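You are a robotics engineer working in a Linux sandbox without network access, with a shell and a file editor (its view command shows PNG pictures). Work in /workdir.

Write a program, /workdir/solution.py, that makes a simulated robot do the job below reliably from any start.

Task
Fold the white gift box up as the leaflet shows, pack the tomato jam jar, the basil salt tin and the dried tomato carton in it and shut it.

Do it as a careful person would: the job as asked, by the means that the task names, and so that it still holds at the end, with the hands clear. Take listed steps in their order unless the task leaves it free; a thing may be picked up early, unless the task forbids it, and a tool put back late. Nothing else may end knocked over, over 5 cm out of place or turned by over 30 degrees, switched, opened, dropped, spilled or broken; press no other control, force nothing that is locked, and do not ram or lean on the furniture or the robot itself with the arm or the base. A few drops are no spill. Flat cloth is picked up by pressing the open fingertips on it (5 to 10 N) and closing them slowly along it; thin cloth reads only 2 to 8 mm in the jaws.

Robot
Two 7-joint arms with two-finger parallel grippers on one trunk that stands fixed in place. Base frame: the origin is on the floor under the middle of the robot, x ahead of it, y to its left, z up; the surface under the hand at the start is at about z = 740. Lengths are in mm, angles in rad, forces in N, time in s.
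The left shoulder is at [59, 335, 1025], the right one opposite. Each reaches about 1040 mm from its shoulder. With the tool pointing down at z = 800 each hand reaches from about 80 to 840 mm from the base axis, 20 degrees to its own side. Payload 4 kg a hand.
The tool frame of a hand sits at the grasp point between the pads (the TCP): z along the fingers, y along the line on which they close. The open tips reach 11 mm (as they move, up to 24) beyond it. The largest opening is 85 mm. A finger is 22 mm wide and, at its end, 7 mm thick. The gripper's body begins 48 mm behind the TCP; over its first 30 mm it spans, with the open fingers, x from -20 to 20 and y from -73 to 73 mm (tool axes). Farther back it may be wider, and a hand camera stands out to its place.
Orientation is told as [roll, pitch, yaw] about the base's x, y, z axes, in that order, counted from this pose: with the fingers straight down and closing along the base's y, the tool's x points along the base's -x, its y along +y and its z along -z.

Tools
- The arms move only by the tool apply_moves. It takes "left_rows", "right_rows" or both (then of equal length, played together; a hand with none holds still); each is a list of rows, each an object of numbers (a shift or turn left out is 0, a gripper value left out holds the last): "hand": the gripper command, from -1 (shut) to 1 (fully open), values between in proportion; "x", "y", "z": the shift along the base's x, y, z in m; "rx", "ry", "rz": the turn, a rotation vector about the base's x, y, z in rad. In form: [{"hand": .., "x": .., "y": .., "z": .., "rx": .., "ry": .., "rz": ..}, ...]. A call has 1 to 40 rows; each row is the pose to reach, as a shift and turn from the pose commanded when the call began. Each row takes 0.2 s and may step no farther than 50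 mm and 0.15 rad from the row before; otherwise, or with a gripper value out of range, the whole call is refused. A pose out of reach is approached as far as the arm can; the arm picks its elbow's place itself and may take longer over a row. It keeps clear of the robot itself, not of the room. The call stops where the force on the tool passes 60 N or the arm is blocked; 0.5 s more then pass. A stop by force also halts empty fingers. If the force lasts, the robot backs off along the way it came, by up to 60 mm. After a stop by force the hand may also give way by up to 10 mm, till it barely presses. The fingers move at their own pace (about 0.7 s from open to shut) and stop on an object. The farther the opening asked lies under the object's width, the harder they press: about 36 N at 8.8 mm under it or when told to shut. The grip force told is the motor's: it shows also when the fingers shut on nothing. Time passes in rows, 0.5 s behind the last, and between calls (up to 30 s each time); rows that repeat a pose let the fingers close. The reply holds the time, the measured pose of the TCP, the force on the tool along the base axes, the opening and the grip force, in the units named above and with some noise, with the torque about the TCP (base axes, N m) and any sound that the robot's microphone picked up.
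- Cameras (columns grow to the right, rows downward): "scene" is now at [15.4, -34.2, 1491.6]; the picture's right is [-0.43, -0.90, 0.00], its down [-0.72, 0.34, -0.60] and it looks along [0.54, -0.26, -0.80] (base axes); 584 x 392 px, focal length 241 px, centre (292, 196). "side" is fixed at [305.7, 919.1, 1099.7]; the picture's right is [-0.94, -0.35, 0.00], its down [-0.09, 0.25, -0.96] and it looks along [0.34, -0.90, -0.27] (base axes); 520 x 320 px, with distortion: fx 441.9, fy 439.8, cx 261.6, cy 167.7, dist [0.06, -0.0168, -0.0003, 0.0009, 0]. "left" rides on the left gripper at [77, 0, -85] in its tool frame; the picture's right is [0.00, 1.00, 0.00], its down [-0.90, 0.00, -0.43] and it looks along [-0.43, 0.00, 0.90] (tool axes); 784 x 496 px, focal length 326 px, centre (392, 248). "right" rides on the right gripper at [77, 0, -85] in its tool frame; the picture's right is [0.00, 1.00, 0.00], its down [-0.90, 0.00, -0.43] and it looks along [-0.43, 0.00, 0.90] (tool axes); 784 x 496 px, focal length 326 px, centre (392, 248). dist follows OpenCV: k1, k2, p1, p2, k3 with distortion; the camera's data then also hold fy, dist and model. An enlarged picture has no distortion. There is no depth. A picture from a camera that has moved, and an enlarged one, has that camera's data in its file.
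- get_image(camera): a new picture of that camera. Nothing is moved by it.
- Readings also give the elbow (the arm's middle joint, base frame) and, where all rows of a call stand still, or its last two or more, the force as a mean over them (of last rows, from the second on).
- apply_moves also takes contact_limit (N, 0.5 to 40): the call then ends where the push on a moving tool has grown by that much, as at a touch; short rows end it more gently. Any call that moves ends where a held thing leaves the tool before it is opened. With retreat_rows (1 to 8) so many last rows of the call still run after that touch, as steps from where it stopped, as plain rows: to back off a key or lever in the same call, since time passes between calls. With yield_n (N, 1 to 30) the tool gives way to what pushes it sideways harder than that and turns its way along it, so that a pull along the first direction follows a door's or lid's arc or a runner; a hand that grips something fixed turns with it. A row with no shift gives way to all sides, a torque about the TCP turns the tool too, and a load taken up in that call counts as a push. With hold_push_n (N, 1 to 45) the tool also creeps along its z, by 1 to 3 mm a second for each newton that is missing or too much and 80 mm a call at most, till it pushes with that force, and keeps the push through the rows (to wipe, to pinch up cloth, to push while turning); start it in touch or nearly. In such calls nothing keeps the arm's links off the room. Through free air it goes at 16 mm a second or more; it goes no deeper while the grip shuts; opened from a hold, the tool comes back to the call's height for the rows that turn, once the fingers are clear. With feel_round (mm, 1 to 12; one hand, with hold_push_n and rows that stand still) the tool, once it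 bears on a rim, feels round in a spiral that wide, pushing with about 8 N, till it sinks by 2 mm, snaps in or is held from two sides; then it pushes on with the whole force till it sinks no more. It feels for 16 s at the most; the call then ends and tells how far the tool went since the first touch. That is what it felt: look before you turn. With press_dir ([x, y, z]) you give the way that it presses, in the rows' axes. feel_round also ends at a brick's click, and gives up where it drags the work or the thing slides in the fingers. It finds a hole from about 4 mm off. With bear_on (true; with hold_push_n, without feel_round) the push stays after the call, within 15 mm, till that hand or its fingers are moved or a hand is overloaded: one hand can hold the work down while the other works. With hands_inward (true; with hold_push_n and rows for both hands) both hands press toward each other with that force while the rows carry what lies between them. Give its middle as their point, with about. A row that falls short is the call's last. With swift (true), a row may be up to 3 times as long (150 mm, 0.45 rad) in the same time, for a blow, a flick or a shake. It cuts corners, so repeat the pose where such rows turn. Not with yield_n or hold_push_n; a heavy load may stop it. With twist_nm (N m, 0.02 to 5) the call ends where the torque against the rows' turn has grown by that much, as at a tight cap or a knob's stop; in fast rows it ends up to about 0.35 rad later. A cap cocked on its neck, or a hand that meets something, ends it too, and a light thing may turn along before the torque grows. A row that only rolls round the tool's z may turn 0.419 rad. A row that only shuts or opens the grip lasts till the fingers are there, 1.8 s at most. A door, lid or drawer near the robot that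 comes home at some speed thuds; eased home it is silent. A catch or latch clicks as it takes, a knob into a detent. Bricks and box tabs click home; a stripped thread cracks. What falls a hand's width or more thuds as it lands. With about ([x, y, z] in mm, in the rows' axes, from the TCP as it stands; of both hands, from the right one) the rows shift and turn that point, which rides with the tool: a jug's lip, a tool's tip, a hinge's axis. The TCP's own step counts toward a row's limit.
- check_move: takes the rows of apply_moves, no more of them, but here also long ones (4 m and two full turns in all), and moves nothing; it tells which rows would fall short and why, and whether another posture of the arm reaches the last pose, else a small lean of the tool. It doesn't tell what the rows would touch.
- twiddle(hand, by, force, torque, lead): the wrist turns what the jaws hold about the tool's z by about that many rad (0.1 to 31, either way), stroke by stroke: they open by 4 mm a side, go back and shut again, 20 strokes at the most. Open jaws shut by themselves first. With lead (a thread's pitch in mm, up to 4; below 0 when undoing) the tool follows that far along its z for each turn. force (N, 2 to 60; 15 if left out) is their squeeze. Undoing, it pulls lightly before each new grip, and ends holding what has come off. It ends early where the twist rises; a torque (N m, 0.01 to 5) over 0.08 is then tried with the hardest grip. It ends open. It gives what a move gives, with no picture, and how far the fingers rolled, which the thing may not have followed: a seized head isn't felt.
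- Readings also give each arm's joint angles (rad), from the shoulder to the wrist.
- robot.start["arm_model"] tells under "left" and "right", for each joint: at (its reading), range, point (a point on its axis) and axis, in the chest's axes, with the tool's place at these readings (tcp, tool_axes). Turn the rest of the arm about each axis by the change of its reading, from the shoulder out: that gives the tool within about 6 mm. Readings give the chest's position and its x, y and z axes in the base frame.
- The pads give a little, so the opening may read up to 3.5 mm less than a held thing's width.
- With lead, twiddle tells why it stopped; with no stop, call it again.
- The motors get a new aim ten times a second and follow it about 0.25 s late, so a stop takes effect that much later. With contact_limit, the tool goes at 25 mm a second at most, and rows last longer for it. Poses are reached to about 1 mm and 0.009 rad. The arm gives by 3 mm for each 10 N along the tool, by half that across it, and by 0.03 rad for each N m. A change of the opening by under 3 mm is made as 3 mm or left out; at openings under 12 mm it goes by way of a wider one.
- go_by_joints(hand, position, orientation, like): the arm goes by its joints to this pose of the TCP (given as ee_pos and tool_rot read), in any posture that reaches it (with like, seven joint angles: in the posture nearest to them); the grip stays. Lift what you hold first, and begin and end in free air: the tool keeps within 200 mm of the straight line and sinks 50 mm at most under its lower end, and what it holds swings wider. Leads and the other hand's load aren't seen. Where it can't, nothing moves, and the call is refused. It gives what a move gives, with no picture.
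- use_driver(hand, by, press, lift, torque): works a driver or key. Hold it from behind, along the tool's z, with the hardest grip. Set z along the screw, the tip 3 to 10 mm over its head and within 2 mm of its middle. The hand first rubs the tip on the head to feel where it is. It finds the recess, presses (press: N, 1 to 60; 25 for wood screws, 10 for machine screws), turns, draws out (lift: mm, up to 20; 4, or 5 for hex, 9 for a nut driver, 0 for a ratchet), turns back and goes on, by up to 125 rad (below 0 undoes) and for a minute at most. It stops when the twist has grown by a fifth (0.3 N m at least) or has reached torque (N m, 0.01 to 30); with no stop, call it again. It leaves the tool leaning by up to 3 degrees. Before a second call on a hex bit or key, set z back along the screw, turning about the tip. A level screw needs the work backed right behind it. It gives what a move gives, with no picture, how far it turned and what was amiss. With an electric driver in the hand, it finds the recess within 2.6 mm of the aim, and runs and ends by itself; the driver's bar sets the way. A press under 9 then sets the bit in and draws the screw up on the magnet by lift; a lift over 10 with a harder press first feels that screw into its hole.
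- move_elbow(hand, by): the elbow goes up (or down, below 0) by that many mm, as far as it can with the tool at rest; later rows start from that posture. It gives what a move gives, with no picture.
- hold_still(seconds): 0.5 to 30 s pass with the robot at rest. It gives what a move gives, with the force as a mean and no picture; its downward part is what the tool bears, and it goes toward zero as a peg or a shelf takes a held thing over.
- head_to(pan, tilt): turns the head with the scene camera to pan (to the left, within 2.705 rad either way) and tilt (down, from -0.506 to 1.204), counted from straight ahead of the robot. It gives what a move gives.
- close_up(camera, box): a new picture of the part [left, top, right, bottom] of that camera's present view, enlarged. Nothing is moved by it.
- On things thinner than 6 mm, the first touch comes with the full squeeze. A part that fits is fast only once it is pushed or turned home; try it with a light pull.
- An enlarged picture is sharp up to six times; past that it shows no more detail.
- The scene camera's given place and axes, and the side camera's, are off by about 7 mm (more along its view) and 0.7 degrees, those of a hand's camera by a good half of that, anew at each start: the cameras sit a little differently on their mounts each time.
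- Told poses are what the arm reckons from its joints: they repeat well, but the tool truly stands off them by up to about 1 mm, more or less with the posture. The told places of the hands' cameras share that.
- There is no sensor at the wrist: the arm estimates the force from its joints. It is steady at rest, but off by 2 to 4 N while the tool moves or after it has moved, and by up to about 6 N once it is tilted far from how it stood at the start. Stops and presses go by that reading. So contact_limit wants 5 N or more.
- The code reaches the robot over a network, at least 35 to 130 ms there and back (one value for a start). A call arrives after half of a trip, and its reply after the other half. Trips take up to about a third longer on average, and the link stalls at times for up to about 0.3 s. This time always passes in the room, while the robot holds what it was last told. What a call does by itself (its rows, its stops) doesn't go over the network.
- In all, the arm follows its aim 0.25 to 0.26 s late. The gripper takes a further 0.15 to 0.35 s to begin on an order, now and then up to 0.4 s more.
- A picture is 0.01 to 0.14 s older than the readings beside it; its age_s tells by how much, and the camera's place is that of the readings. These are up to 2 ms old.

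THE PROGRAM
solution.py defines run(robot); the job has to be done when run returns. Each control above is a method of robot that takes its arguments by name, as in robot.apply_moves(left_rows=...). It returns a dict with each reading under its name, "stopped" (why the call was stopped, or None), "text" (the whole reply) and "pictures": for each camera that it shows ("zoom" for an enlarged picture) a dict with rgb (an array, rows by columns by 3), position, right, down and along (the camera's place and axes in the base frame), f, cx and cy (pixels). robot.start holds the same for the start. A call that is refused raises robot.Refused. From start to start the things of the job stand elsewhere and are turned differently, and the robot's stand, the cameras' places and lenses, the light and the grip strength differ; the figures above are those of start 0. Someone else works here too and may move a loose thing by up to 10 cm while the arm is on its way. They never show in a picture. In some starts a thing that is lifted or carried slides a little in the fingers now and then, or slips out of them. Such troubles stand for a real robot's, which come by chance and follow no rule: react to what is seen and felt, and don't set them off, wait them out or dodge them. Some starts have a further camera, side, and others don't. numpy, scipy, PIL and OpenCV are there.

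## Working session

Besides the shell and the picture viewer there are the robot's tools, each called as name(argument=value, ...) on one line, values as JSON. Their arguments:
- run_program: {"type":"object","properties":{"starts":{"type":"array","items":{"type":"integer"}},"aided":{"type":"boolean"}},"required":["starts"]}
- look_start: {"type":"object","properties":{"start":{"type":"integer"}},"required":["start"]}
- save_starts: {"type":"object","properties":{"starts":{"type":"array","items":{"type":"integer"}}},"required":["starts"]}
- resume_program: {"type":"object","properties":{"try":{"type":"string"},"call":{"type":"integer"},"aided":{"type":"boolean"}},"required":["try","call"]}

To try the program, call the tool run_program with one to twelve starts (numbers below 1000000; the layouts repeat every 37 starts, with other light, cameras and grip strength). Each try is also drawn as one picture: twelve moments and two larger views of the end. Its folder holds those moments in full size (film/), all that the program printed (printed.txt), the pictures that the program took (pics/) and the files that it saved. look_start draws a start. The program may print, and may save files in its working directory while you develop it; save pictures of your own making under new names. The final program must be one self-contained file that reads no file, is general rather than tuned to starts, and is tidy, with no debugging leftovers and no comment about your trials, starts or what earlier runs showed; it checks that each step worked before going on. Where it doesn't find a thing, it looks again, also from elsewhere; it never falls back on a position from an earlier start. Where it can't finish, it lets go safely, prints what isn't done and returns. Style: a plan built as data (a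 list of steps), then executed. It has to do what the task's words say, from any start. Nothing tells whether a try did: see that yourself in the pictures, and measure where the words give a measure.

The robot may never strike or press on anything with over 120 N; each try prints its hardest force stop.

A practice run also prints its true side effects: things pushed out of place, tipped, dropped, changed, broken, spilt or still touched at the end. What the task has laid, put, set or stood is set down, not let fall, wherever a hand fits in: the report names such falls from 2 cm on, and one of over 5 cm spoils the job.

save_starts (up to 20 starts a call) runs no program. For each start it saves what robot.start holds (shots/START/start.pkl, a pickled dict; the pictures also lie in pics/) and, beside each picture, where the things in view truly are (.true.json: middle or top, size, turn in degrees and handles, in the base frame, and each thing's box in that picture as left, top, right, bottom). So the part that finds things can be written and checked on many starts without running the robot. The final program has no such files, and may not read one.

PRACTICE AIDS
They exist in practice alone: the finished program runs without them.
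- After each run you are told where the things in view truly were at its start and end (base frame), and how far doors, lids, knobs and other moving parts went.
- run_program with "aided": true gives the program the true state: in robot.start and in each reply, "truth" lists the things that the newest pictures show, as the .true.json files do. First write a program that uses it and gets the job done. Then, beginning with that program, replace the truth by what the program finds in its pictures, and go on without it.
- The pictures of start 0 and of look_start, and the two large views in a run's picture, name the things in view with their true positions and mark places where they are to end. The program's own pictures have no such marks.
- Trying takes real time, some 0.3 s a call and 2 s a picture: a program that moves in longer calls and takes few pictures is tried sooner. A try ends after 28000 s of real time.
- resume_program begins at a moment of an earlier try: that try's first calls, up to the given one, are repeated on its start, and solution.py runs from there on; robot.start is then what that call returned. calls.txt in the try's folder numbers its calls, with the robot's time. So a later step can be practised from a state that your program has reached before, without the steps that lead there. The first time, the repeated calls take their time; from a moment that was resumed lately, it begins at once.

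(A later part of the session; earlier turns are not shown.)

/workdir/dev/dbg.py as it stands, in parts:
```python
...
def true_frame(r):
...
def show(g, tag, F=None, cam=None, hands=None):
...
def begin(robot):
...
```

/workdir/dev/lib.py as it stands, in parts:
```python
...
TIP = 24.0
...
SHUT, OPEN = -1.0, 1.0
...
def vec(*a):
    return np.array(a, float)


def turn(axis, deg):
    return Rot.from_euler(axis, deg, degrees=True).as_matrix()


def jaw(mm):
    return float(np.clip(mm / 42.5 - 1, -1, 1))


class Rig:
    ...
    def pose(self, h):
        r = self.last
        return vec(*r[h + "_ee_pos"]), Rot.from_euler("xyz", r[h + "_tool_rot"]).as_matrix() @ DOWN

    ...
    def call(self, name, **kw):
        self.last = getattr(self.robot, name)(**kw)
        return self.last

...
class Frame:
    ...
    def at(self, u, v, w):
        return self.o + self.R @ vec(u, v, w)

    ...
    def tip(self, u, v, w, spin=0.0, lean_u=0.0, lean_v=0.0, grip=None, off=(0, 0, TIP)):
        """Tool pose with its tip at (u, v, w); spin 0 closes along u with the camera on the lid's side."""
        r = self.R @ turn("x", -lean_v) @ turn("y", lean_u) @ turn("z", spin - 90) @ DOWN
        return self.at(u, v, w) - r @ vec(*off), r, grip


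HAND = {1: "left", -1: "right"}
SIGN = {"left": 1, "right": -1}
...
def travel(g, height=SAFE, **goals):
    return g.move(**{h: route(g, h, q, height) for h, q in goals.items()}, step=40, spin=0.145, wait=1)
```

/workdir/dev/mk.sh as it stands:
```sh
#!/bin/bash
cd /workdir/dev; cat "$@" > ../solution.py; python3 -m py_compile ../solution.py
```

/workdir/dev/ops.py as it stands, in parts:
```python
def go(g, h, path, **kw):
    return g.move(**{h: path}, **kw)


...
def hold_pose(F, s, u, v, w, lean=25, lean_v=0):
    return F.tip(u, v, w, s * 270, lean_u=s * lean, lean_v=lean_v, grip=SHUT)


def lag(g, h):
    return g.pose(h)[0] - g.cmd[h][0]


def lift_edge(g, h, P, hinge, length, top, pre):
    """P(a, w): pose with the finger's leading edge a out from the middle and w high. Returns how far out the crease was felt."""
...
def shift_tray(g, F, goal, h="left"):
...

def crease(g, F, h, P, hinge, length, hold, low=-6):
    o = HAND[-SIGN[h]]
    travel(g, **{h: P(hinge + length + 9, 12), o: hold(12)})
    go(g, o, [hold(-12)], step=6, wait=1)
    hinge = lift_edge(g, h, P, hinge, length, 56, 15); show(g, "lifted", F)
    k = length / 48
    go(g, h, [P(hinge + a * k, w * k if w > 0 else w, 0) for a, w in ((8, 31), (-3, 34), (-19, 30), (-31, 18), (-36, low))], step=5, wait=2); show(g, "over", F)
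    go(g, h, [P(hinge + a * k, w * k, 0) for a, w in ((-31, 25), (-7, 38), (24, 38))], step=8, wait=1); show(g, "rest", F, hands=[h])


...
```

```bash
cd /workdir/dev
tail -8 ../runs/040_start4/calls.txt; cat > e10.py <<'EOF'

def run(robot):
    g = Rig(robot); F = Frame(520, 177, 93); h = "right"
    L = lambda v, w: F.tip(0, v, w, 0, lean_u=-15, lean_v=20, grip=SHUT, off=(-11, 0, TIP))
    go(g, h, [L(-39, 53), L(-66, 54), L(-66, 30)], step=4, wait=2); show(g, "front", F)
    g.call("hold_still", seconds=30); g.call("hold_still", seconds=30); show(g, "held", F)
    for w in (56, 70, 100):
        go(g, h, [L(-60, w)], step=6, wait=2); show(g, "up", F)
    go(g, h, [L(0, 160), L(100, 230), L(300, 230)], step=15, wait=3); show(g, "off", F, "scene")
EOF
./mk.sh lib.py dbg.py ops.py e10.py
```

```text
136 379.7 s apply_moves
137 380.7 s apply_moves
138 383.3 s apply_moves
139 384.9 s apply_moves
140 386.2 s apply_moves
141 387.6 s apply_moves
142 392.4 s apply_moves
143 392.5 s get_image
```

resume_program(try="runs/040_start4", call=140, aided=true)

```text
start 4: the program ran to its end; ended at 464 s after 8 calls; force stops 0; side effects: none; picture: runs/041_start4/film.png
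truly, at the start (base frame, mm): white gift box middle [597.0, 168.0, 741.0], turned 64.0 degrees; tomato jam jar middle [598.0, -97.0, 759.0], turned 9.0 degrees; white gift box inside top [596.0, 168.0, 743.0], turned 64.0 degrees; basil salt tin middle [475.0, -203.0, 753.0], turned -123.0 degrees; dried tomato carton middle [805.0, -182.0, 753.0], turned 0.0 degrees; white gift box back wall middle [502.0, 214.0, 741.0], turned to -0.0 degrees (shut 90.0, open 0.0); white gift box lid middle [412.0, 257.0, 741.0], turned to 0.0 degrees (shut 90.0, open 0.0); white gift box right back ear middle [551.0, 313.0, 741.0], turned to 0.0 degrees (shut 90.0, open 0.0); white gift box right lid wing middle [452.0, 349.0, 741.0], turned to 0.0 degrees (shut 90.0, open 0.0); white gift box left lid wing middle [365.0, 168.0, 741.0], turned to 0.0 degrees (shut 90.0, open 0.0); white gift box left back ear middle [455.0, 114.0, 741.0], turned to 0.0 degrees (shut 90.0, open 0.0); white gift box lid flap middle [325.0, 299.0, 741.0], turned to 0.0 degrees (shut 90.0, open 0.0); white gift box right side middle [645.0, 267.0, 741.0], turned to 0.0 degrees (shut 90.0, open 0.0); white gift box left side middle [549.0, 68.0, 741.0], turned to 0.0 degrees (shut 90.0, open 0.0); white gift box front wall middle [693.0, 122.0, 741.0], turned to -0.0 degrees (shut 90.0, open 0.0); white gift box right front ear middle [742.0, 221.0, 741.0], turned to -0.0 degrees (shut 90.0, open 0.0)
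truly, at the end (base frame, mm): white gift box middle [535.0, 176.0, 741.0], turned 93.0 degrees; tomato jam jar middle [598.0, -97.0, 759.0], turned 9.0 degrees; white gift box inside top [533.0, 176.0, 743.0], turned 93.0 degrees; basil salt tin middle [475.0, -203.0, 753.0], turned -123.0 degrees; dried tomato carton middle [805.0, -182.0, 753.0], turned 0.0 degrees; white gift box wall top middle [614.0, 179.0, 790.0], turned to 79.0 degrees (shut 90.0, open 0.0); white gift box front wall middle [617.0, 180.0, 766.0], turned to 89.5 degrees (shut 90.0, open 0.0); white gift box inner wall middle [610.0, 179.0, 767.0], turned to 100.0 degrees (shut 90.0, open 0.0); white gift box right side middle [531.0, 262.0, 766.0], turned to 89.6 degrees (shut 90.0, open 0.0); white gift box left side middle [539.0, 89.0, 766.0], turned to 89.6 degrees (shut 90.0, open 0.0); white gift box lid flap middle [499.0, 174.0, 915.0], turned to 91.6 degrees (shut 90.0, open 0.0); white gift box right lid wing middle [467.0, 254.0, 848.0], turned to 91.8 degrees (shut 90.0, open 0.0); white gift box lid middle [453.0, 172.0, 851.0], turned to 57.9 degrees (shut 90.0, open 0.0); white gift box left lid wing middle [475.0, 90.0, 848.0], turned to 89.6 degrees (shut 90.0, open 0.0); white gift box right back ear middle [453.0, 231.0, 766.0], turned to 88.3 degrees (shut 90.0, open 0.0); white gift box left back ear middle [459.0, 112.0, 766.0], turned to 88.6 degrees (shut 90.0, open 0.0)
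truly, parts that move: white gift box back wall turns from 90 (shut) to 0 (open) degrees: -0 at the start, -0 to 90.7 on the way, 85.4 at the end; white gift box lid turns from 90 (shut) to 0 (open) degrees: 0 at the start, -0.6 to 94.3 on the way, 57.9 at the end; white gift box right back ear turns from 90 (shut) to 0 (open) degrees: 0 at the start, 0 to 91 on the way, 88.3 at the end; white gift box right lid wing turns from 90 (shut) to 0 (open) degrees: 0 at the start, 0 to 92.3 on the way, 91.8 at the end; white gift box left lid wing turns from 90 (shut) to 0 (open) degrees: 0 at the start, 0 to 89.6 on the way, 89.6 at the end; white gift box left back ear turns from 90 (shut) to 0 (open) degrees: 0 at the start, 0 to 91.9 on the way, 88.6 at the end; white gift box lid flap turns from 90 (shut) to 0 (open) degrees: 0 at the start, 0 to 102.2 on the way, 91.6 at the end; white gift box right side turns from 90 (shut) to 0 (open) degrees: 0 at the start, 0 to 89.6 on the way, 89.6 at the end
[front] t=390.2 Ltip=[1.1,-106.3,70.3] e=0.7 f=[-1,2,0] Rtip=[3.1,-57.3,49.6] e=23.4 f=[-7,9,34] box=[541.0,180.0,741.0],93.0,0 LS=90 RS=90 LBE=91 FW=90 WT=79 IW=100 BW=91 LID=92 FL=92 LW=90 RW=92
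[held] t=451.4 Ltip=[1.1,-106.3,70.2] e=0.7 f=[-1,2,0] Rtip=[4.4,-58.4,49.9] e=24.0 f=[-4,6,33] box=[542.0,181.0,741.0],93.0,0 FL=89
[up] t=453.4 Ltip=[1.3,-106.8,69.9] e=0.0 f=[-1,2,0] Rtip=[-0.1,-50.5,50.5] e=1.9 f=[1,-1,4] box=[536.0,177.0,741.0],93.0,0 LBE=90 BW=88 LID=94 FL=86
[up] t=454.9 Ltip=[1.3,-106.8,69.8] e=0.1 f=[0,2,0] Rtip=[-0.1,-49.0,63.1] e=3.2 f=[1,2,0] box=[535.0,176.0,741.0],93.0,0 BW=87 LID=89 FL=90
[up] t=456.9 Ltip=[1.3,-106.8,69.8] e=0.1 f=[0,2,0] Rtip=[-0.5,-49.5,93.2] e=3.0 f=[2,1,1] box=[535.0,176.0,741.0],93.0,0 BW=85 LID=76 FL=92
[off] t=463.9 Ltip=[1.3,-106.8,69.8] e=0.1 f=[-1,2,-1] Rtip=[-0.7,309.8,223.1] e=3.2 f=[1,0,0] box=[535.0,176.0,741.0],93.0,0 RBE=88 LID=58
```

```bash
cd /workdir/dev; python3 - <<'EOF'
s=open('ops.py').read()
i=s.index('def crease(')
s=s[:i]+'''def crease(g, F, h, P, hinge, length, hold, deg):
    o = HAND[-SIGN[h]]
    travel(g, **{h: P(hinge + length + 9, 12), o: hold(12)})
    go(g, o, [hold(-12)], step=6, wait=1)
    hinge = lift_edge(g, h, P, hinge, length, 56, 15); show(g, "lifted", F)
    out = P(1, 0)[0] - P(0, 0)[0]
    A = lambda t: P(hinge + 30 * math.cos(math.radians(t)), 1.5 + 30 * math.sin(math.radians(t)), 0)
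    go(g, h, [A(t) for t in np.linspace(75, deg - 3, 6)], step=5, wait=2); show(g, "over", F)
    d = g.pose(h)[0] - P(hinge, 1.5, 0)[0]
    short = deg - 3 - math.degrees(math.atan2(d[2], d @ out))
    go(g, h, [A(deg - 3 + short)], wait=1); show(g, f"more{short:.0f}", F)
    go(g, h, [A(t) for t in np.linspace(deg, 90, 3)] + [P(hinge + 32, 32, 0)], step=8, wait=1); show(g, "rest", F, hands=[h])


def fold_wing(g, F, s, deg):
    P = lambda a, w, lean=-5: F.tip(s * a, 215, w, s * 270, lean_u=s * lean, grip=SHUT, off=(-11, 0, TIP))
    crease(g, F, HAND[s], P, 82, 39.5, lambda w: hold_pose(F, -s, s * 8, 215, w, 20), deg)


def fold_flap(g, F, deg):
    P = lambda a, w, lean=-5: F.tip(0, a, w, 0, lean_u=-12, lean_v=lean, grip=SHUT, off=(-11, 0, TIP))
    crease(g, F, "right", P, 282.6, 39, lambda w: F.tip(0, 185, w, 180, lean_u=12, lean_v=-20, grip=SHUT), deg)


def swing(F, pose, deg, v=81.5, w=1.5):
    c, R = F.at(0, v, w), F.R @ turn("x", deg) @ F.R.T
    return c + R @ (pose[0] - c), R @ pose[1], pose[2]


def on_lid(F, b, a, r, lean, back=0.0):
    b, f = math.radians(b), math.radians(b + a)
    c = vec(81.5, 1.5) + 48 * vec(math.cos(b), math.sin(b)) + r * vec(math.cos(f), math.sin(f)) + 1.5 * vec(math.sin(f), -math.cos(f))
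    return F.tip(0, *c, 0, lean_u=-15, lean_v=lean, grip=SHUT, off=(-11, 0, TIP - back))


def raise_back(g, F):
    h, o = "right", "left"
    H = lambda w: F.tip(-5, 5, w, 180, lean_u=18, lean_v=-18, grip=SHUT)
    W = lambda w, op: F.tip(-82 - 0.18 * w, 215, w, 0, lean_u=-10, lean_v=20, grip=jaw(op))
    P = lambda *a: on_lid(F, *a)
    travel(g, **{h: W(60, 44), o: H(14)})
    go(g, o, [H(-6)], step=6, wait=1)
    go(g, h, [W(14, 44), W(14, 0)], step=12, wait=4); show(g, "pinch", F); print(g.last[h + "_opening"])
    go(g, h, [swing(F, W(14, 0), t) for t in (*np.linspace(0, 48, 9)[1:], 34, 20)], step=10, wait=1); show(g, "swing", F)
    go(g, h, [swing(F, W(14, 44), 20)], wait=3)
    go(g, h, [swing(F, W(75, 44), 20)], step=20)
    travel(g, height=120, **{h: P(6, 0, 180, 15, 14)})
    go(g, h, [P(8, 0, 160, 15, 14)] + [P(b, 4, 154, 15 + (b - 10) / 2, 14) for b in (14, 20, 30, 40, 50)]
       + [P(b, 7, r, 35) for b, r in ((55, 136), (65, 130), (75, 125), (85, 125), (90, 125))] + [P(90, 12, 125, 35)], step=12, wait=2); show(g, "back up", F)
    go(g, h, [P(70, 7, 130, 35), P(50, 7, 140, 35), P(36, 2, 154, 30, 14), P(30, 0, 160, 25, 14), P(30, 0, 200, 25, 14)], step=20, wait=1); show(g, "off", F)
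    go(g, o, [H(70)], step=15)


def shut_lid(g, F):
    h, o = "right", "left"
    P = lambda *a: on_lid(F, *a)
    H = lambda v, w: F.tip(0, v, w, 180, lean_v=-20, grip=SHUT)
    travel(g, height=220, **{h: P(28, 0, 195, 25, 14)})
    travel(g, **{o: H(-79, 62)})
    go(g, o, [H(-79, 38)], step=6, wait=1); show(g, "held", F)
    go(g, h, [P(30, 0, 160, 25, 14)] + [P(b, 4, 154, 15 + (b - 10) / 2, 14) for b in (40, 50)]
       + [P(b, 7, r, 35) for b, r in ((55, 136), (65, 130), (75, 125), (85, 125), (90, 125))], step=12, wait=1); show(g, "push90", F)
    for a in (30, 42, 55, 68, 80):
        go(g, h, [P(90, a, 125, 35 - a / 6)], step=10, wait=1); show(g, f"lid{a}", F)
        if np.linalg.norm(lag(g, h)) > 9: return
    go(g, o, [H(-79, 54), H(-110, 70)], step=6, wait=1); show(g, "out", F)
    go(g, h, [P(90, 91, 125, 15)], step=4, wait=2); show(g, f"home", F, hands=[h])
    go(g, h, [P(90, 80, 125, 15), P(90, 50, 130, 20), P(90, 0, 200, 20)], step=12, wait=3); show(g, "off", F, "scene", hands=[h])
    g.call("hold_still", seconds=20); show(g, "later", F, "scene", hands=[h])
'''
open('ops.py','w').write(s)
EOF
cat > e10.py <<'EOF'

def run(robot):
    g, F = begin(robot)
    for s in (1, -1):
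        fold_wing(g, F, s, 128); F = true_frame(g.last)
    travel(g, left=F.tip(120, 60, 110, 180), right=F.tip(-120, 300, 110, 0))
    fold_flap(g, F, 148); F = true_frame(g.last)
    raise_back(g, F); F = true_frame(g.last)
    travel(g, height=200, right=F.tip(-250, 200, 200, 0))
    shift_tray(g, F, Frame(520, 170, 90)); g.call("get_image", camera="scene"); F = true_frame(g.last)
    shut_lid(g, F)
EOF
./mk.sh lib.py dbg.py ops.py e10.py
```

```text
(no output)
```

resume_program(try="runs/034_start4", call=75, aided=true)

```text
start 4: the program ran to its end; ended at 355 s after 52 calls; force stops 0; side effects: gift roll is still touched; gift lid is still touched; picture: runs/042_start4/film.png
truly, at the start (base frame, mm): white gift box middle [597.0, 168.0, 741.0], turned 64.0 degrees; tomato jam jar middle [598.0, -97.0, 759.0], turned 9.0 degrees; white gift box inside top [596.0, 168.0, 743.0], turned 64.0 degrees; basil salt tin middle [475.0, -203.0, 753.0], turned -123.0 degrees; dried tomato carton middle [805.0, -182.0, 753.0], turned 0.0 degrees; white gift box back wall middle [502.0, 214.0, 741.0], turned to -0.0 degrees (shut 90.0, open 0.0); white gift box lid middle [412.0, 257.0, 741.0], turned to 0.0 degrees (shut 90.0, open 0.0); white gift box right back ear middle [551.0, 313.0, 741.0], turned to 0.0 degrees (shut 90.0, open 0.0); white gift box right lid wing middle [452.0, 349.0, 741.0], turned to 0.0 degrees (shut 90.0, open 0.0); white gift box left lid wing middle [365.0, 168.0, 741.0], turned to 0.0 degrees (shut 90.0, open 0.0); white gift box left back ear middle [455.0, 114.0, 741.0], turned to 0.0 degrees (shut 90.0, open 0.0); white gift box lid flap middle [325.0, 299.0, 741.0], turned to 0.0 degrees (shut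 90.0, open 0.0); white gift box right side middle [645.0, 267.0, 741.0], turned to 0.0 degrees (shut 90.0, open 0.0); white gift box left side middle [549.0, 68.0, 741.0], turned to 0.0 degrees (shut 90.0, open 0.0); white gift box front wall middle [693.0, 122.0, 741.0], turned to -0.0 degrees (shut 90.0, open 0.0); white gift box right front ear middle [742.0, 221.0, 741.0], turned to -0.0 degrees (shut 90.0, open 0.0)
truly, at the end (base frame, mm): white gift box middle [521.0, 170.0, 750.0], turned 90.0 degrees; tomato jam jar middle [598.0, -97.0, 759.0], turned 9.0 degrees; white gift box inside top [519.0, 170.0, 752.0], turned 90.0 degrees; basil salt tin middle [475.0, -203.0, 753.0], turned -123.0 degrees; dried tomato carton middle [805.0, -182.0, 753.0], turned 0.0 degrees; white gift box wall top middle [603.0, 170.0, 790.0], turned to 76.3 degrees (shut 90.0, open 0.0); white gift box lid middle [505.0, 170.0, 855.0], turned to 43.6 degrees (shut 90.0, open 0.0); white gift box inner wall middle [597.0, 170.0, 768.0], turned to 102.6 degrees (shut 90.0, open 0.0); white gift box front wall middle [604.0, 170.0, 765.0], turned to 90.5 degrees (shut 90.0, open 0.0); white gift box lid flap middle [580.0, 170.0, 891.0], turned to 75.9 degrees (shut 90.0, open 0.0); white gift box left lid wing middle [518.0, 79.0, 844.0], turned to 59.1 degrees (shut 90.0, open 0.0); white gift box right lid wing middle [517.0, 262.0, 845.0], turned to 58.2 degrees (shut 90.0, open 0.0); white gift box left side middle [523.0, 83.0, 774.0], turned to 88.5 degrees (shut 90.0, open 0.0); white gift box right side middle [523.0, 257.0, 774.0], turned to 88.6 degrees (shut 90.0, open 0.0); white gift box back wall middle [443.0, 170.0, 783.0], turned to 91.2 degrees (shut 90.0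, open 0.0); white gift box left back ear middle [454.0, 109.0, 782.0], turned to 107.7 degrees (shut 90.0, open 0.0)
truly, parts that move: white gift box back wall turns from 90 (shut) to 0 (open) degrees: -0 at the start, -0.1 to 91.2 on the way, 91.2 at the end; white gift box lid turns from 90 (shut) to 0 (open) degrees: 0 at the start, -2.4 to 43.6 on the way, 43.6 at the end; white gift box right back ear turns from 90 (shut) to 0 (open) degrees: 0 at the start, -35.7 to 172 on the way, 90.9 at the end; white gift box right lid wing turns from 90 (shut) to 0 (open) degrees: 0 at the start, 0 to 119.7 on the way, 58.2 at the end; white gift box left lid wing turns from 90 (shut) to 0 (open) degrees: 0 at the start, 0 to 125.8 on the way, 59.1 at the end; white gift box left back ear turns from 90 (shut) to 0 (open) degrees: 0 at the start, -24.1 to 172 on the way, 107.7 at the end; white gift box lid flap turns from 90 (shut) to 0 (open) degrees: 0 at the start, -0.1 to 142.9 on the way, 75.9 at the end; white gift box right side turns from 90 (shut) to 0 (open) degrees: 0 at the start, 0 to 89.7 on the way, 88.6 at the end
.6,211.7,5.9] e=18.3 f=[-11,5,30] box=[603.0,168.0,742.0],91.0,0 RW=120
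[rest] t=235.9 Ltip=[122.4,215.5,31.8] e=0.9 f=[-1,-1,1] box=[603.0,169.0,742.0],91.0,0 RW=64
felt 81.6 [ -2. -20.  14.]
[lifted] t=248.0 Ltip=[-8.0,215.1,5.7] e=17.7 f=[4,5,46] Rtip=[-125.8,213.3,20.7] e=19.2 f=[-26,2,7] box=[603.0,170.0,742.0],91.0,0 LW=29
[over] t=251.3 Ltip=[-7.9,215.0,5.8] e=17.7 f=[4,5,47] Rtip=[-77.6,214.6,27.0] e=2.4 f=[-4,1,4] box=[603.0,170.0,742.0],91.0,0 LFE=90 LW=120
[more4] t=252.3 Ltip=[-7.9,215.0,5.8] e=17.7 f=[4,4,47] Rtip=[-75.1,214.9,25.4] e=1.6 f=[-4,2,5] box=[603.0,170.0,742.0],91.0,0 LW=126
[rest] t=255.1 Rtip=[-124.7,214.6,32.3] e=0.5 f=[2,1,0] box=[603.0,170.0,742.0],91.0,0 LW=65
felt 281.9 [-19.  -3.  10.]
[lifted] t=276.9 Ltip=[-0.9,179.5,5.6] e=18.5 f=[3,1,38] Rtip=[0.7,322.7,22.3] e=16.2 f=[-2,19,6] box=[608.0,169.0,742.0],91.0,0 FL=31
[over] t=280.5 Ltip=[-0.9,179.4,5.6] e=18.5 f=[3,1,38] Rtip=[0.3,270.0,19.7] e=1.8 f=[-1,4,4] box=[608.0,169.0,742.0],91.0,0 FL=139
[more3] t=281.5 Ltip=[-0.9,179.3,5.6] e=18.6 f=[3,1,38] Rtip=[0.2,269.1,18.3] e=1.9 f=[0,3,5] box=[608.0,169.0,742.0],91.0,0 FL=143
[rest] t=284.3 Rtip=[-0.1,324.6,32.2] e=0.5 f=[1,0,-1] box=[608.0,169.0,742.0],91.0,0 FL=76
[pinch] t=293.0 Ltip=[-5.5,3.9,5.9] e=12.0 f=[1,7,20] Rtip=[-84.9,213.7,14.4] e=1.4 f=[2,-1,3] box=[607.0,169.0,741.0],92.0,0 RFE=90 FW=90 LW=80
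3.6
[swing] t=298.6 Ltip=[-5.8,3.5,5.9] e=12.0 f=[0,6,20] Rtip=[-85.4,201.0,59.8] e=2.0 f=[-1,-2,0] box=[607.0,169.0,741.0],92.0,0 LID=-2
[back up] t=312.8 Ltip=[-6.1,3.4,5.9] e=12.0 f=[0,5,20] Rtip=[-0.4,65.8,165.3] e=0.7 f=[3,3,1] box=[607.0,168.0,741.0],92.0,0 BW=91 LID=12
[off] t=316.8 Ltip=[-6.1,3.3,5.9] e=12.1 f=[0,5,19] Rtip=[3.7,301.8,107.0] e=0.6 f=[2,0,0] box=[607.0,168.0,741.0],92.0,0 BW=35
pinch 9.6
[held] t=344.5 Ltip=[-0.2,-82.3,50.8] e=13.2 f=[0,2,22] Rtip=[3.5,301.2,97.1] e=0.2 f=[2,1,2] box=[520.0,170.0,744.0],90.0,2 WT=76 IW=103 LID=-0 LW=65
[push90] t=350.1 Ltip=[-0.8,-83.4,50.9] e=13.6 f=[-1,0,22] Rtip=[0.1,76.9,166.9] e=0.5 f=[1,3,2] box=[520.0,170.0,746.0],90.0,3 LID=6
[lid30] t=352.1 Ltip=[-0.9,-83.9,50.9] e=13.8 f=[-1,0,21] Rtip=[0.2,29.6,153.2] e=0.2 f=[2,2,2] box=[520.0,170.0,746.0],90.0,3 LID=27
[lid42] t=353.4 Ltip=[-0.9,-83.9,50.9] e=13.8 f=[0,1,20] Rtip=[-0.2,8.9,137.9] e=0.4 f=[2,2,1] box=[520.0,170.0,746.0],90.0,3 LID=40
[lid55] t=354.8 Ltip=[-0.3,-85.5,50.9] e=14.4 f=[-1,-4,18] Rtip=[0.7,-5.6,134.7] e=17.5 f=[-9,15,24] box=[521.0,170.0,750.0],90.0,6 LS=88 RS=89 FW=90 LID=44 LW=59 RW=58
```

```bash
cd /workdir/dev
cat > e11.py <<'EOF'

def run(robot):
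    g, F = begin(robot); h = "right"
    P = lambda a, w, lean=0: F.tip(0, a, w, 0, lean_u=-12, lean_v=lean, grip=SHUT, off=(-11, 0, TIP))
    H = lambda w: F.tip(0, 165, w, 180, lean_u=12, lean_v=-25, grip=SHUT)
    travel(g, left=F.tip(120, 60, 110, 180), right=F.tip(-120, 300, 110, 0))
    travel(g, right=P(245, 30), left=H(12))
    go(g, "left", [H(-8)], step=6, wait=1)
    B = lambda t: P(282.6 + 30 * math.cos(math.radians(t)) - 22, 1.5 + 30 * math.sin(math.radians(t)))
    for t in (65, 35, 0):
        go(g, h, [B(t + 15), B(t)], step=5, wait=2); show(g, f"back{t}", F, hands=[h])
        go(g, h, [B(t + 20), B(100)], step=8, wait=3); show(g, f"rest", F, hands=[h])
    go(g, h, [P(260, 60), P(345, 60), P(345, 0)], step=15, wait=1)
    Q = lambda a, w, lean=-5: P(a, w, lean)
    lift_edge(g, h, Q, 282.6, 39, 56, 10); show(g, "lifted", F, hands=[h])
    A = lambda t: P(282.6 + 30 * math.cos(math.radians(t)), 1.5 + 30 * math.sin(math.radians(t)))
    for t in (70, 95, 120):
        go(g, h, [A(t - 15), A(t)], step=5, wait=2); show(g, f"fwd{t}", F, hands=[h])
        go(g, h, [A(t - 25), P(335, 25)], step=8, wait=3); show(g, f"rest", F, hands=[h])
EOF
./mk.sh lib.py dbg.py ops.py e11.py
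```

```text
(no output)
```

resume_program(try="runs/034_start4", call=99, aided=true)

```text
start 4: the program crashed; ended at 361 s after 27 calls; force stops 0; side effects: gift lid is still touched; picture: runs/043_start4/film.png
truly, at the start (base frame, mm): white gift box middle [597.0, 168.0, 741.0], turned 64.0 degrees; tomato jam jar middle [598.0, -97.0, 759.0], turned 9.0 degrees; white gift box inside top [596.0, 168.0, 743.0], turned 64.0 degrees; basil salt tin middle [475.0, -203.0, 753.0], turned -123.0 degrees; dried tomato carton middle [805.0, -182.0, 753.0], turned 0.0 degrees; white gift box back wall middle [502.0, 214.0, 741.0], turned to -0.0 degrees (shut 90.0, open 0.0); white gift box lid middle [412.0, 257.0, 741.0], turned to 0.0 degrees (shut 90.0, open 0.0); white gift box right back ear middle [551.0, 313.0, 741.0], turned to 0.0 degrees (shut 90.0, open 0.0); white gift box right lid wing middle [452.0, 349.0, 741.0], turned to 0.0 degrees (shut 90.0, open 0.0); white gift box left lid wing middle [365.0, 168.0, 741.0], turned to 0.0 degrees (shut 90.0, open 0.0); white gift box left back ear middle [455.0, 114.0, 741.0], turned to 0.0 degrees (shut 90.0, open 0.0); white gift box lid flap middle [325.0, 299.0, 741.0], turned to 0.0 degrees (shut 90.0, open 0.0); white gift box right side middle [645.0, 267.0, 741.0], turned to 0.0 degrees (shut 90.0, open 0.0); white gift box left side middle [549.0, 68.0, 741.0], turned to 0.0 degrees (shut 90.0, open 0.0); white gift box front wall middle [693.0, 122.0, 741.0], turned to -0.0 degrees (shut 90.0, open 0.0); white gift box right front ear middle [742.0, 221.0, 741.0], turned to -0.0 degrees (shut 90.0, open 0.0)
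truly, at the end (base frame, mm): white gift box middle [614.0, 166.0, 742.0], turned 91.0 degrees; tomato jam jar middle [598.0, -97.0, 759.0], turned 9.0 degrees; white gift box inside top [612.0, 166.0, 743.0], turned 91.0 degrees; basil salt tin middle [475.0, -203.0, 753.0], turned -123.0 degrees; dried tomato carton middle [805.0, -182.0, 753.0], turned 0.0 degrees; white gift box lid flap middle [319.0, 162.0, 757.0], turned to 50.6 degrees (shut 90.0, open 0.0); white gift box back wall middle [508.0, 165.0, 741.0], turned to -0.1 degrees (shut 90.0, open 0.0); white gift box lid middle [408.0, 163.0, 741.0], turned to 0.1 degrees (shut 90.0, open 0.0); white gift box right lid wing middle [403.0, 244.0, 760.0], turned to 92.3 degrees (shut 90.0, open 0.0); white gift box right back ear middle [535.0, 225.0, 766.0], turned to 91.0 degrees (shut 90.0, open 0.0); white gift box left back ear middle [537.0, 105.0, 766.0], turned to 91.6 degrees (shut 90.0, open 0.0); white gift box left lid wing middle [406.0, 82.0, 760.0], turned to 92.8 degrees (shut 90.0, open 0.0); white gift box right side middle [613.0, 253.0, 766.0], turned to 89.6 degrees (shut 90.0, open 0.0); white gift box left side middle [615.0, 79.0, 766.0], turned to 89.4 degrees (shut 90.0, open 0.0); white gift box inner wall middle [689.0, 167.0, 767.0], turned to 100.6 degrees (shut 90.0, open 0.0); white gift box wall top middle [692.0, 167.0, 790.0], turned to 78.4 degrees (shut 90.0, open 0.0)
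truly, parts that move: white gift box back wall turns from 90 (shut) to 0 (open) degrees: -0 at the start, -0.1 to -0 on the way, -0.1 at the end; white gift box lid turns from 90 (shut) to 0 (open) degrees: 0 at the start, 0 to 0.1 on the way, 0.1 at the end; white gift box right back ear turns from 90 (shut) to 0 (open) degrees: 0 at the start, 0 to 91 on the way, 91 at the end; white gift box right lid wing turns from 90 (shut) to 0 (open) degrees: 0 at the start, 0 to 92.3 on the way, 92.3 at the end; white gift box left lid wing turns from 90 (shut) to 0 (open) degrees: 0 at the start, 0 to 92.8 on the way, 92.8 at the end; white gift box left back ear turns from 90 (shut) to 0 (open) degrees: 0 at the start, 0 to 91.6 on the way, 91.6 at the end; white gift box lid flap turns from 90 (shut) to 0 (open) degrees: 0 at the start, 0 to 92.9 on the way, 50.6 at the end; white gift box right side turns from 90 (shut) to 0 (open) degrees: 0 at the start, 0 to 89.6 on the way, 89.6 at the end
[back65] t=308.4 Rtip=[-0.5,285.4,28.8] e=1.1 f=[1,-2,1] box=[614.0,166.0,742.0],91.0,0 LS=90 RS=90 LBE=92 RBE=91 WT=78 IW=101 FL=61 LW=93 RW=92
[rest] t=310.1 Rtip=[-0.6,267.2,31.1] e=0.9 f=[1,1,1] box=[614.0,166.0,742.0],91.0,0 FL=73
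[back35] t=312.7 Rtip=[-0.4,297.1,18.9] e=0.9 f=[1,0,2] box=[614.0,166.0,742.0],91.0,0 FL=31
[rest] t=314.9 Rtip=[-0.6,267.4,31.3] e=1.2 f=[0,1,0] box=[614.0,166.0,742.0],91.0,0 FL=62
[back0] t=318.2 Rtip=[0.0,302.4,3.5] e=2.2 f=[0,0,5] box=[614.0,166.0,742.0],91.0,0 FL=0
[rest] t=320.8 Rtip=[-0.3,267.0,31.2] e=0.7 f=[0,1,0] box=[614.0,166.0,742.0],91.0,0 FL=31
felt 278.9 [-8.  0.  8.]
slipped
felt 275.1 [-7. -1.  9.]
slipped
felt 271.9 [-7. -2.  9.]
slipped
felt 268.8 [-8. -0. 10.]
slipped
Traceback (most recent call last):
  File "solution.py", line 350, in run
    lift_edge(g, h, Q, 282.6, 39, 56, 10); show(g, "lifted", F, hands=[h])
    ~~~~~~~~~^^^^^^^^^^^^^^^^^^^^^^^^^^^^
  File "solution.py", line 227, in lift_edge
    raise Stuck("edge")
<run_path>.Stuck: edge
```

```bash
cd /workdir/dev; tail -22 ../runs/043_start4/calls.txt | head -14; cat > e11.py <<'EOF'

def run(robot):
    g = Rig(robot); F = Frame(614, 166, 91); h = "right"
    P = lambda a, w, lean=0: F.tip(0, a, w, 0, lean_u=-12, lean_v=lean, grip=SHUT, off=(-11, 0, TIP))
    H = lambda w: F.tip(0, 165, w, 180, lean_u=12, lean_v=-25, grip=SHUT)
    go(g, "left", [H(-8)], step=6, wait=1)
    go(g, h, [P(260, 60), P(345, 60), P(345, 5), P(315, 10)], step=15, wait=1); show(g, "start", F, hands=[h])
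    A = lambda t: P(282.6 + 30 * math.cos(math.radians(t)), 1.5 + 30 * math.sin(math.radians(t)))
    for t in (50, 70, 95, 120):
        go(g, h, [A(t - 25), A(t - 12), A(t)], step=5, wait=2); show(g, f"fwd{t}", F, hands=[h])
        go(g, h, [A(t - 25), A(t - 50), P(335, 15)], step=3, wait=3); show(g, f"rest", F, hands=[h])
EOF
./mk.sh lib.py dbg.py ops.py e11.py
```

```text
105 310.1 s apply_moves
106 312.7 s apply_moves
107 314.9 s apply_moves
108 318.2 s apply_moves
109 320.8 s apply_moves
110 324.0 s apply_moves
111 326.2 s apply_moves
112 327.8 s apply_moves
113 331.9 s apply_moves
114 333.1 s apply_moves
115 335.3 s apply_moves
116 336.9 s apply_moves
117 341.0 s apply_moves
118 342.2 s apply_moves
```

resume_program(try="runs/043_start4", call=109, aided=true)

```text
start 4: the program ran to its end; ended at 361 s after 10 calls; force stops 1, the hardest at 63 N; side effects: gift lid is still touched; picture: runs/044_start4/film.png
truly, at the start (base frame, mm): white gift box middle [597.0, 168.0, 741.0], turned 64.0 degrees; tomato jam jar middle [598.0, -97.0, 759.0], turned 9.0 degrees; white gift box inside top [596.0, 168.0, 743.0], turned 64.0 degrees; basil salt tin middle [475.0, -203.0, 753.0], turned -123.0 degrees; dried tomato carton middle [805.0, -182.0, 753.0], turned 0.0 degrees; white gift box back wall middle [502.0, 214.0, 741.0], turned to -0.0 degrees (shut 90.0, open 0.0); white gift box lid middle [412.0, 257.0, 741.0], turned to 0.0 degrees (shut 90.0, open 0.0); white gift box right back ear middle [551.0, 313.0, 741.0], turned to 0.0 degrees (shut 90.0, open 0.0); white gift box right lid wing middle [452.0, 349.0, 741.0], turned to 0.0 degrees (shut 90.0, open 0.0); white gift box left lid wing middle [365.0, 168.0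, 741.0], turned to 0.0 degrees (shut 90.0, open 0.0); white gift box left back ear middle [455.0, 114.0, 741.0], turned to 0.0 degrees (shut 90.0, open 0.0); white gift box lid flap middle [325.0, 299.0, 741.0], turned to 0.0 degrees (shut 90.0, open 0.0); white gift box right side middle [645.0, 267.0, 741.0], turned to 0.0 degrees (shut 90.0, open 0.0); white gift box left side middle [549.0, 68.0, 741.0], turned to 0.0 degrees (shut 90.0, open 0.0); white gift box front wall middle [693.0, 122.0, 741.0], turned to -0.0 degrees (shut 90.0, open 0.0); white gift box right front ear middle [742.0, 221.0, 741.0], turned to -0.0 degrees (shut 90.0, open 0.0)
truly, at the end (base frame, mm): white gift box middle [615.0, 166.0, 742.0], turned 91.0 degrees; tomato jam jar middle [598.0, -97.0, 759.0], turned 9.0 degrees; white gift box inside top [613.0, 166.0, 743.0], turned 91.0 degrees; basil salt tin middle [475.0, -203.0, 753.0], turned -123.0 degrees; dried tomato carton middle [805.0, -182.0, 753.0], turned 0.0 degrees; white gift box back wall middle [509.0, 165.0, 741.0], turned to -0.0 degrees (shut 90.0, open 0.0); white gift box lid flap middle [320.0, 161.0, 757.0], turned to 51.0 degrees (shut 90.0, open 0.0); white gift box lid middle [409.0, 163.0, 741.0], turned to 0.0 degrees (shut 90.0, open 0.0); white gift box right back ear middle [536.0, 225.0, 766.0], turned to 91.0 degrees (shut 90.0, open 0.0); white gift box right lid wing middle [404.0, 244.0, 760.0], turned to 92.3 degrees (shut 90.0, open 0.0); white gift box left back ear middle [538.0, 105.0, 766.0], turned to 91.5 degrees (shut 90.0, open 0.0); white gift box left lid wing middle [407.0, 82.0, 760.0], turned to 92.8 degrees (shut 90.0, open 0.0); white gift box right side middle [613.0, 253.0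, 766.0], turned to 89.6 degrees (shut 90.0, open 0.0); white gift box left side middle [616.0, 80.0, 766.0], turned to 89.4 degrees (shut 90.0, open 0.0); white gift box inner wall middle [689.0, 167.0, 767.0], turned to 100.6 degrees (shut 90.0, open 0.0); white gift box wall top middle [693.0, 168.0, 790.0], turned to 78.4 degrees (shut 90.0, open 0.0)
truly, parts that move: white gift box back wall turns from 90 (shut) to 0 (open) degrees: -0 at the start, -0.1 to -0 on the way, -0 at the end; white gift box lid turns from 90 (shut) to 0 (open) degrees: 0 at the start, 0 to 0.1 on the way, 0 at the end; white gift box right back ear turns from 90 (shut) to 0 (open) degrees: 0 at the start, 0 to 91 on the way, 91 at the end; white gift box right lid wing turns from 90 (shut) to 0 (open) degrees: 0 at the start, 0 to 92.3 on the way, 92.3 at the end; white gift box left lid wing turns from 90 (shut) to 0 (open) degrees: 0 at the start, 0 to 92.8 on the way, 92.8 at the end; white gift box left back ear turns from 90 (shut) to 0 (open) degrees: 0 at the start, 0 to 91.6 on the way, 91.5 at the end; white gift box lid flap turns from 90 (shut) to 0 (open) degrees: 0 at the start, 0 to 121.2 on the way, 51 at the end; white gift box right side turns from 90 (shut) to 0 (open) degrees: 0 at the start, 0 to 89.6 on the way, 89.6 at the end
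[start] t=326.0 Rtip=[-0.5,326.3,10.0] e=0.6 f=[-1,3,1] box=[614.0,166.0,742.0],91.0,0 LS=90 RS=90 LBE=92 RBE=91 WT=78 IW=101 FL=36 LW=93 RW=92
[fwd50] t=328.1 Rtip=[0.4,313.1,24.9] e=0.6 f=[1,1,-1] box=[614.0,166.0,742.0],91.0,0 FL=63
[rest] t=333.1 Rtip=[-0.4,346.1,15.0] e=0.4 f=[0,-1,0] box=[614.0,166.0,742.0],91.0,0 FL=50
[fwd70] t=336.3 Rtip=[-0.4,303.9,29.2] e=0.6 f=[-1,2,0] box=[614.0,166.0,742.0],91.0,0 FL=76
[rest] t=341.3 Rtip=[-0.4,345.8,14.9] e=0.4 f=[1,-1,0] box=[614.0,166.0,742.0],91.0,0 FL=50
[fwd95] t=344.9 Rtip=[-0.4,291.5,31.3] e=0.7 f=[0,1,0] box=[614.0,166.0,742.0],91.0,0 FL=96
[rest] t=350.3 Rtip=[-0.1,346.3,14.9] e=0.4 f=[0,1,1] box=[614.0,166.0,742.0],91.0,0 FL=50
[fwd120] t=354.4 Rtip=[-0.4,278.9,27.7] e=0.6 f=[0,4,1] box=[615.0,166.0,742.0],91.0,0 FL=121
[rest] t=360.6 Rtip=[-0.2,345.6,14.4] e=0.7 f=[0,0,0] box=[615.0,166.0,742.0],91.0,0 FL=51
```

```bash
cd /workdir/dev
python3 - <<'EOF'
s=open('ops.py').read()
i=s.index('def shut_lid(')
s=s[:i]+'''def shut_lid(g, F):
    h, o = "right", "left"
    P = lambda *a: on_lid(F, *a)
    def Q(a, r, depth, lean=None):
        f = math.radians(90 + a)
        c = vec(81.5, 49.4) + r * vec(math.cos(f), math.sin(f)) + (1.5 - depth) * vec(math.sin(f), -math.cos(f))
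        return F.tip(0, *c, 0, lean_v=min(35, 90 - a) if lean is None else lean, grip=SHUT, off=(-11, 0, TIP))
    H = lambda v, w, lean: F.tip(0, v, w, 180, lean_u=0, lean_v=-lean, grip=SHUT, off=(-11, 0, TIP))
    travel(g, height=220, **{h: P(28, 0, 195, 25, 14)})
    travel(g, **{o: H(-57, 72, 30)})
    go(g, o, [H(-57, 63, 30), H(-54, 50, 30)], step=6, wait=1); show(g, "held", F)
    go(g, h, [P(30, 0, 160, 25, 14)] + [P(b, 4, 154, 15 + (b - 10) / 2, 14) for b in (40, 50)]
       + [P(b, 7, r, 35) for b, r in ((55, 136), (65, 130), (75, 125), (85, 125), (90, 125))], step=12, wait=1); show(g, "push90", F)
    go(g, h, [Q(25, 115, 1), Q(40, 90, 1.5), Q(50, 60, 2), Q(54, 40, 3), Q(55, 24, 7)], step=10, wait=1); show(g, "lid55", F)
    go(g, o, [H(-60, 68, 30), H(-115, 80, 8)], step=12, wait=1); show(g, "away", F)
    go(g, h, [Q(67, 24, 11)], spin=0.05, wait=1); show(g, "lid67", F)
    for v, w in ((-94, 77), (-87, 66), (-78, 58), (-69, 55)):
        go(g, o, [H(v, w, 8)], step=5, wait=1); show(g, f"flap{v}", F)
    go(g, o, [H(-68, 42, 8)], step=5, wait=1); show(g, "horn", F)
    go(g, h, [Q(67, 24, 2), Q(68, 120, 0, 12)], step=12, wait=1); show(g, "slid", F)
    for a in (76, 81):
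        go(g, h, [Q(a, 120, 2, 8)], step=6, wait=1); show(g, f"lid{a}", F)
    go(g, o, [H(-70, 55, 8), H(-105, 62, 8)], step=6, wait=1); show(g, "out", F)
    go(g, h, [Q(90, 125, 4, 0)], step=4, wait=2); show(g, f"home", F, hands=[h])
    go(g, h, [Q(90, 125, -10, 0), Q(90, 50, -120, 20)], step=12, wait=3); show(g, "off", F, "scene", hands=[h])
    g.call("hold_still", seconds=30); show(g, "later", F, "scene", hands=[h])
'''
open('ops.py','w').write(s)
EOF
cat > e10.py <<'EOF'

def run(robot):
    g, F = begin(robot)
    travel(g, left=F.tip(120, 60, 110, 180), right=F.tip(-120, 300, 110, 0))
    fold_flap(g, F, 108); F = true_frame(g.last)
    raise_back(g, F); F = true_frame(g.last)
    travel(g, height=200, right=F.tip(-250, 200, 200, 0))
    shift_tray(g, F, Frame(520, 170, 90)); g.call("get_image", camera="scene"); F = true_frame(g.last)
    shut_lid(g, F)
EOF
./mk.sh lib.py dbg.py ops.py e10.py
```

```text
(no output)
```

resume_program(try="runs/034_start4", call=89, aided=true)

```text
start 4: the program crashed; ended at 366 s after 42 calls; force stops 0; side effects: gift lid is still touched; gift flap is still touched; picture: runs/045_start4/film.png
truly, at the start (base frame, mm): white gift box middle [597.0, 168.0, 741.0], turned 64.0 degrees; tomato jam jar middle [598.0, -97.0, 759.0], turned 9.0 degrees; white gift box inside top [596.0, 168.0, 743.0], turned 64.0 degrees; basil salt tin middle [475.0, -203.0, 753.0], turned -123.0 degrees; dried tomato carton middle [805.0, -182.0, 753.0], turned 0.0 degrees; white gift box back wall middle [502.0, 214.0, 741.0], turned to -0.0 degrees (shut 90.0, open 0.0); white gift box lid middle [412.0, 257.0, 741.0], turned to 0.0 degrees (shut 90.0, open 0.0); white gift box right back ear middle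 [551.0, 313.0, 741.0], turned to 0.0 degrees (shut 90.0, open 0.0); white gift box right lid wing middle [452.0, 349.0, 741.0], turned to 0.0 degrees (shut 90.0, open 0.0); white gift box left lid wing middle [365.0, 168.0, 741.0], turned to 0.0 degrees (shut 90.0, open 0.0); white gift box left back ear middle [455.0, 114.0, 741.0], turned to 0.0 degrees (shut 90.0, open 0.0); white gift box lid flap middle [325.0, 299.0, 741.0], turned to 0.0 degrees (shut 90.0, open 0.0); white gift box right side middle [645.0, 267.0, 741.0], turned to 0.0 degrees (shut 90.0, open 0.0); white gift box left side middle [549.0, 68.0, 741.0], turned to 0.0 degrees (shut 90.0, open 0.0); white gift box front wall middle [693.0, 122.0, 741.0], turned to -0.0 degrees (shut 90.0, open 0.0); white gift box right front ear middle [742.0, 221.0, 741.0], turned to -0.0 degrees (shut 90.0, open 0.0)
truly, at the end (base frame, mm): white gift box middle [712.0, 169.0, 741.0], turned 90.0 degrees; tomato jam jar middle [598.0, -97.0, 759.0], turned 9.0 degrees; basil salt tin middle [475.0, -203.0, 753.0], turned -123.0 degrees; dried tomato carton middle [805.0, -182.0, 753.0], turned 0.0 degrees; white gift box lid middle [556.0, 170.0, 838.0], turned to 23.5 degrees (shut 90.0, open 0.0); white gift box back wall middle [612.0, 169.0, 756.0], turned to 37.8 degrees (shut 90.0, open 0.0); white gift box lid flap middle [525.0, 170.0, 924.0], turned to 45.4 degrees (shut 90.0, open 0.0); white gift box left back ear middle [635.0, 110.0, 766.0], turned to 91.2 degrees (shut 90.0, open 0.0); white gift box right back ear middle [635.0, 229.0, 766.0], turned to 90.7 degrees (shut 90.0, open 0.0); white gift box right lid wing middle [571.0, 251.0, 850.0], turned to 92.2 degrees (shut 90.0, open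 0.0); white gift box left lid wing middle [570.0, 84.0, 850.0], turned to 80.5 degrees (shut 90.0, open 0.0); white gift box left side middle [712.0, 83.0, 766.0], turned to 89.4 degrees (shut 90.0, open 0.0); white gift box right side middle [713.0, 256.0, 766.0], turned to 89.6 degrees (shut 90.0, open 0.0); white gift box inner wall middle [787.0, 169.0, 767.0], turned to 102.2 degrees (shut 90.0, open 0.0); white gift box wall top middle [791.0, 169.0, 790.0], turned to 76.7 degrees (shut 90.0, open 0.0); white gift box front wall middle [794.0, 169.0, 766.0], turned to 89.6 degrees (shut 90.0, open 0.0)
truly, parts that move: white gift box back wall turns from 90 (shut) to 0 (open) degrees: -0 at the start, -0.1 to 90.6 on the way, 37.8 at the end; white gift box lid turns from 90 (shut) to 0 (open) degrees: 0 at the start, -0.8 to 23.5 on the way, 23.5 at the end; white gift box right back ear turns from 90 (shut) to 0 (open) degrees: 0 at the start, 0 to 91.1 on the way, 90.7 at the end; white gift box right lid wing turns from 90 (shut) to 0 (open) degrees: 0 at the start, 0 to 172 on the way, 92.2 at the end; white gift box left lid wing turns from 90 (shut) to 0 (open) degrees: 0 at the start, 0 to 172 on the way, 80.5 at the end; white gift box left back ear turns from 90 (shut) to 0 (open) degrees: 0 at the start, 0 to 91.7 on the way, 91.2 at the end; white gift box lid flap turns from 90 (shut) to 0 (open) degrees: 0 at the start, -0.1 to 100 on the way, 45.4 at the end; white gift box right side turns from 90 (shut) to 0 (open) degrees: 0 at the start, 0 to 89.6 on the way, 89.6 at the end
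0],91.0,0 BW=20
[back up] t=310.2 Ltip=[-5.3,3.5,5.9] e=12.0 f=[2,4,20] Rtip=[0.1,66.1,165.4] e=0.4 f=[3,2,1] box=[608.0,170.0,741.0],92.0,0 BW=91 LID=12
[off] t=314.2 Ltip=[-5.3,3.4,5.9] e=12.0 f=[2,4,20] Rtip=[3.5,300.9,106.8] e=0.6 f=[2,0,1] box=[609.0,170.0,741.0],92.0,0 BW=34 LID=0
pinch 9.6
[held] t=342.3 Ltip=[0.4,-65.8,55.6] e=11.4 f=[1,2,18] Rtip=[4.1,301.7,97.0] e=0.9 f=[2,2,2] box=[519.0,169.0,741.0],90.0,0 WT=77 IW=102
[push90] t=347.9 Ltip=[0.4,-63.9,44.3] e=0.4 f=[0,3,0] Rtip=[0.0,76.3,166.9] e=0.8 f=[2,1,2] box=[638.0,171.0,745.0],91.0,3 BW=54 LID=2
[lid55] t=352.1 Ltip=[0.5,-63.9,44.2] e=0.6 f=[0,3,0] Rtip=[0.4,67.4,51.8] e=0.8 f=[2,0,2] box=[702.0,170.0,741.0],91.0,0 BW=35 LID=0
[away] t=354.3 Ltip=[0.2,-125.6,78.3] e=0.4 f=[0,0,-1] Rtip=[0.3,67.3,51.8] e=0.7 f=[2,0,2] box=[702.0,170.0,741.0],91.0,0 
[lid67] t=356.1 Ltip=[0.3,-125.7,78.5] e=0.3 f=[0,0,0] Rtip=[0.7,65.6,44.9] e=1.0 f=[1,2,2] box=[702.0,170.0,741.0],91.0,0 
[flap-94] t=357.8 Ltip=[0.4,-104.3,75.5] e=0.7 f=[0,-1,0] Rtip=[0.7,65.6,45.2] e=0.8 f=[1,2,2] box=[702.0,170.0,741.0],91.0,0 
[flap-87] t=359.2 Ltip=[0.5,-98.4,64.2] e=0.7 f=[-1,0,0] Rtip=[0.7,65.6,45.3] e=0.8 f=[1,2,2] box=[702.0,170.0,741.0],91.0,0 
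[flap-78] t=360.6 Ltip=[0.5,-88.6,56.0] e=0.7 f=[-1,-1,1] Rtip=[0.7,65.6,45.2] e=0.8 f=[1,2,2] box=[702.0,170.0,741.0],91.0,0 
[flap-69] t=361.8 Ltip=[0.0,-80.1,52.9] e=0.6 f=[-1,-1,1] Rtip=[0.7,65.6,45.2] e=0.8 f=[1,2,2] box=[702.0,170.0,741.0],91.0,0 
[horn] t=363.1 Ltip=[0.0,-79.0,40.4] e=0.1 f=[-1,1,1] Rtip=[0.7,65.6,45.2] e=0.8 f=[1,2,2] box=[702.0,170.0,741.0],91.0,0 
Traceback (most recent call last):
  File "solution.py", line 354, in run
    shut_lid(g, F)
    ~~~~~~~~^^^^^^
  File "solution.py", line 339, in shut_lid
    go(g, h, [Q(67, 24, 2), Q(68, 120, 0, 12)], step=12, wait=1); show(g, "slid", F)
    ~~^^^^^^^^^^^^^^^^^^^^^^^^^^^^^^^^^^^^^^^^^^^^^^^^^^^^^^^^^^
  File "solution.py", line 182, in go
    return g.move(**{h: path}, **kw)
           ~~~~~~^^^^^^^^^^^^^^^^^^^
  File "solution.py", line 85, in move
    raise Stuck([l for l in self.last["text"].splitlines() if "out of reach" in l][0])
<run_path>.Stuck: right hand out of reach, approached as far as the arm can: row 9 (row 9: the arm would meet the other arm; short by 7.0 mm and 0.017 rad)
```

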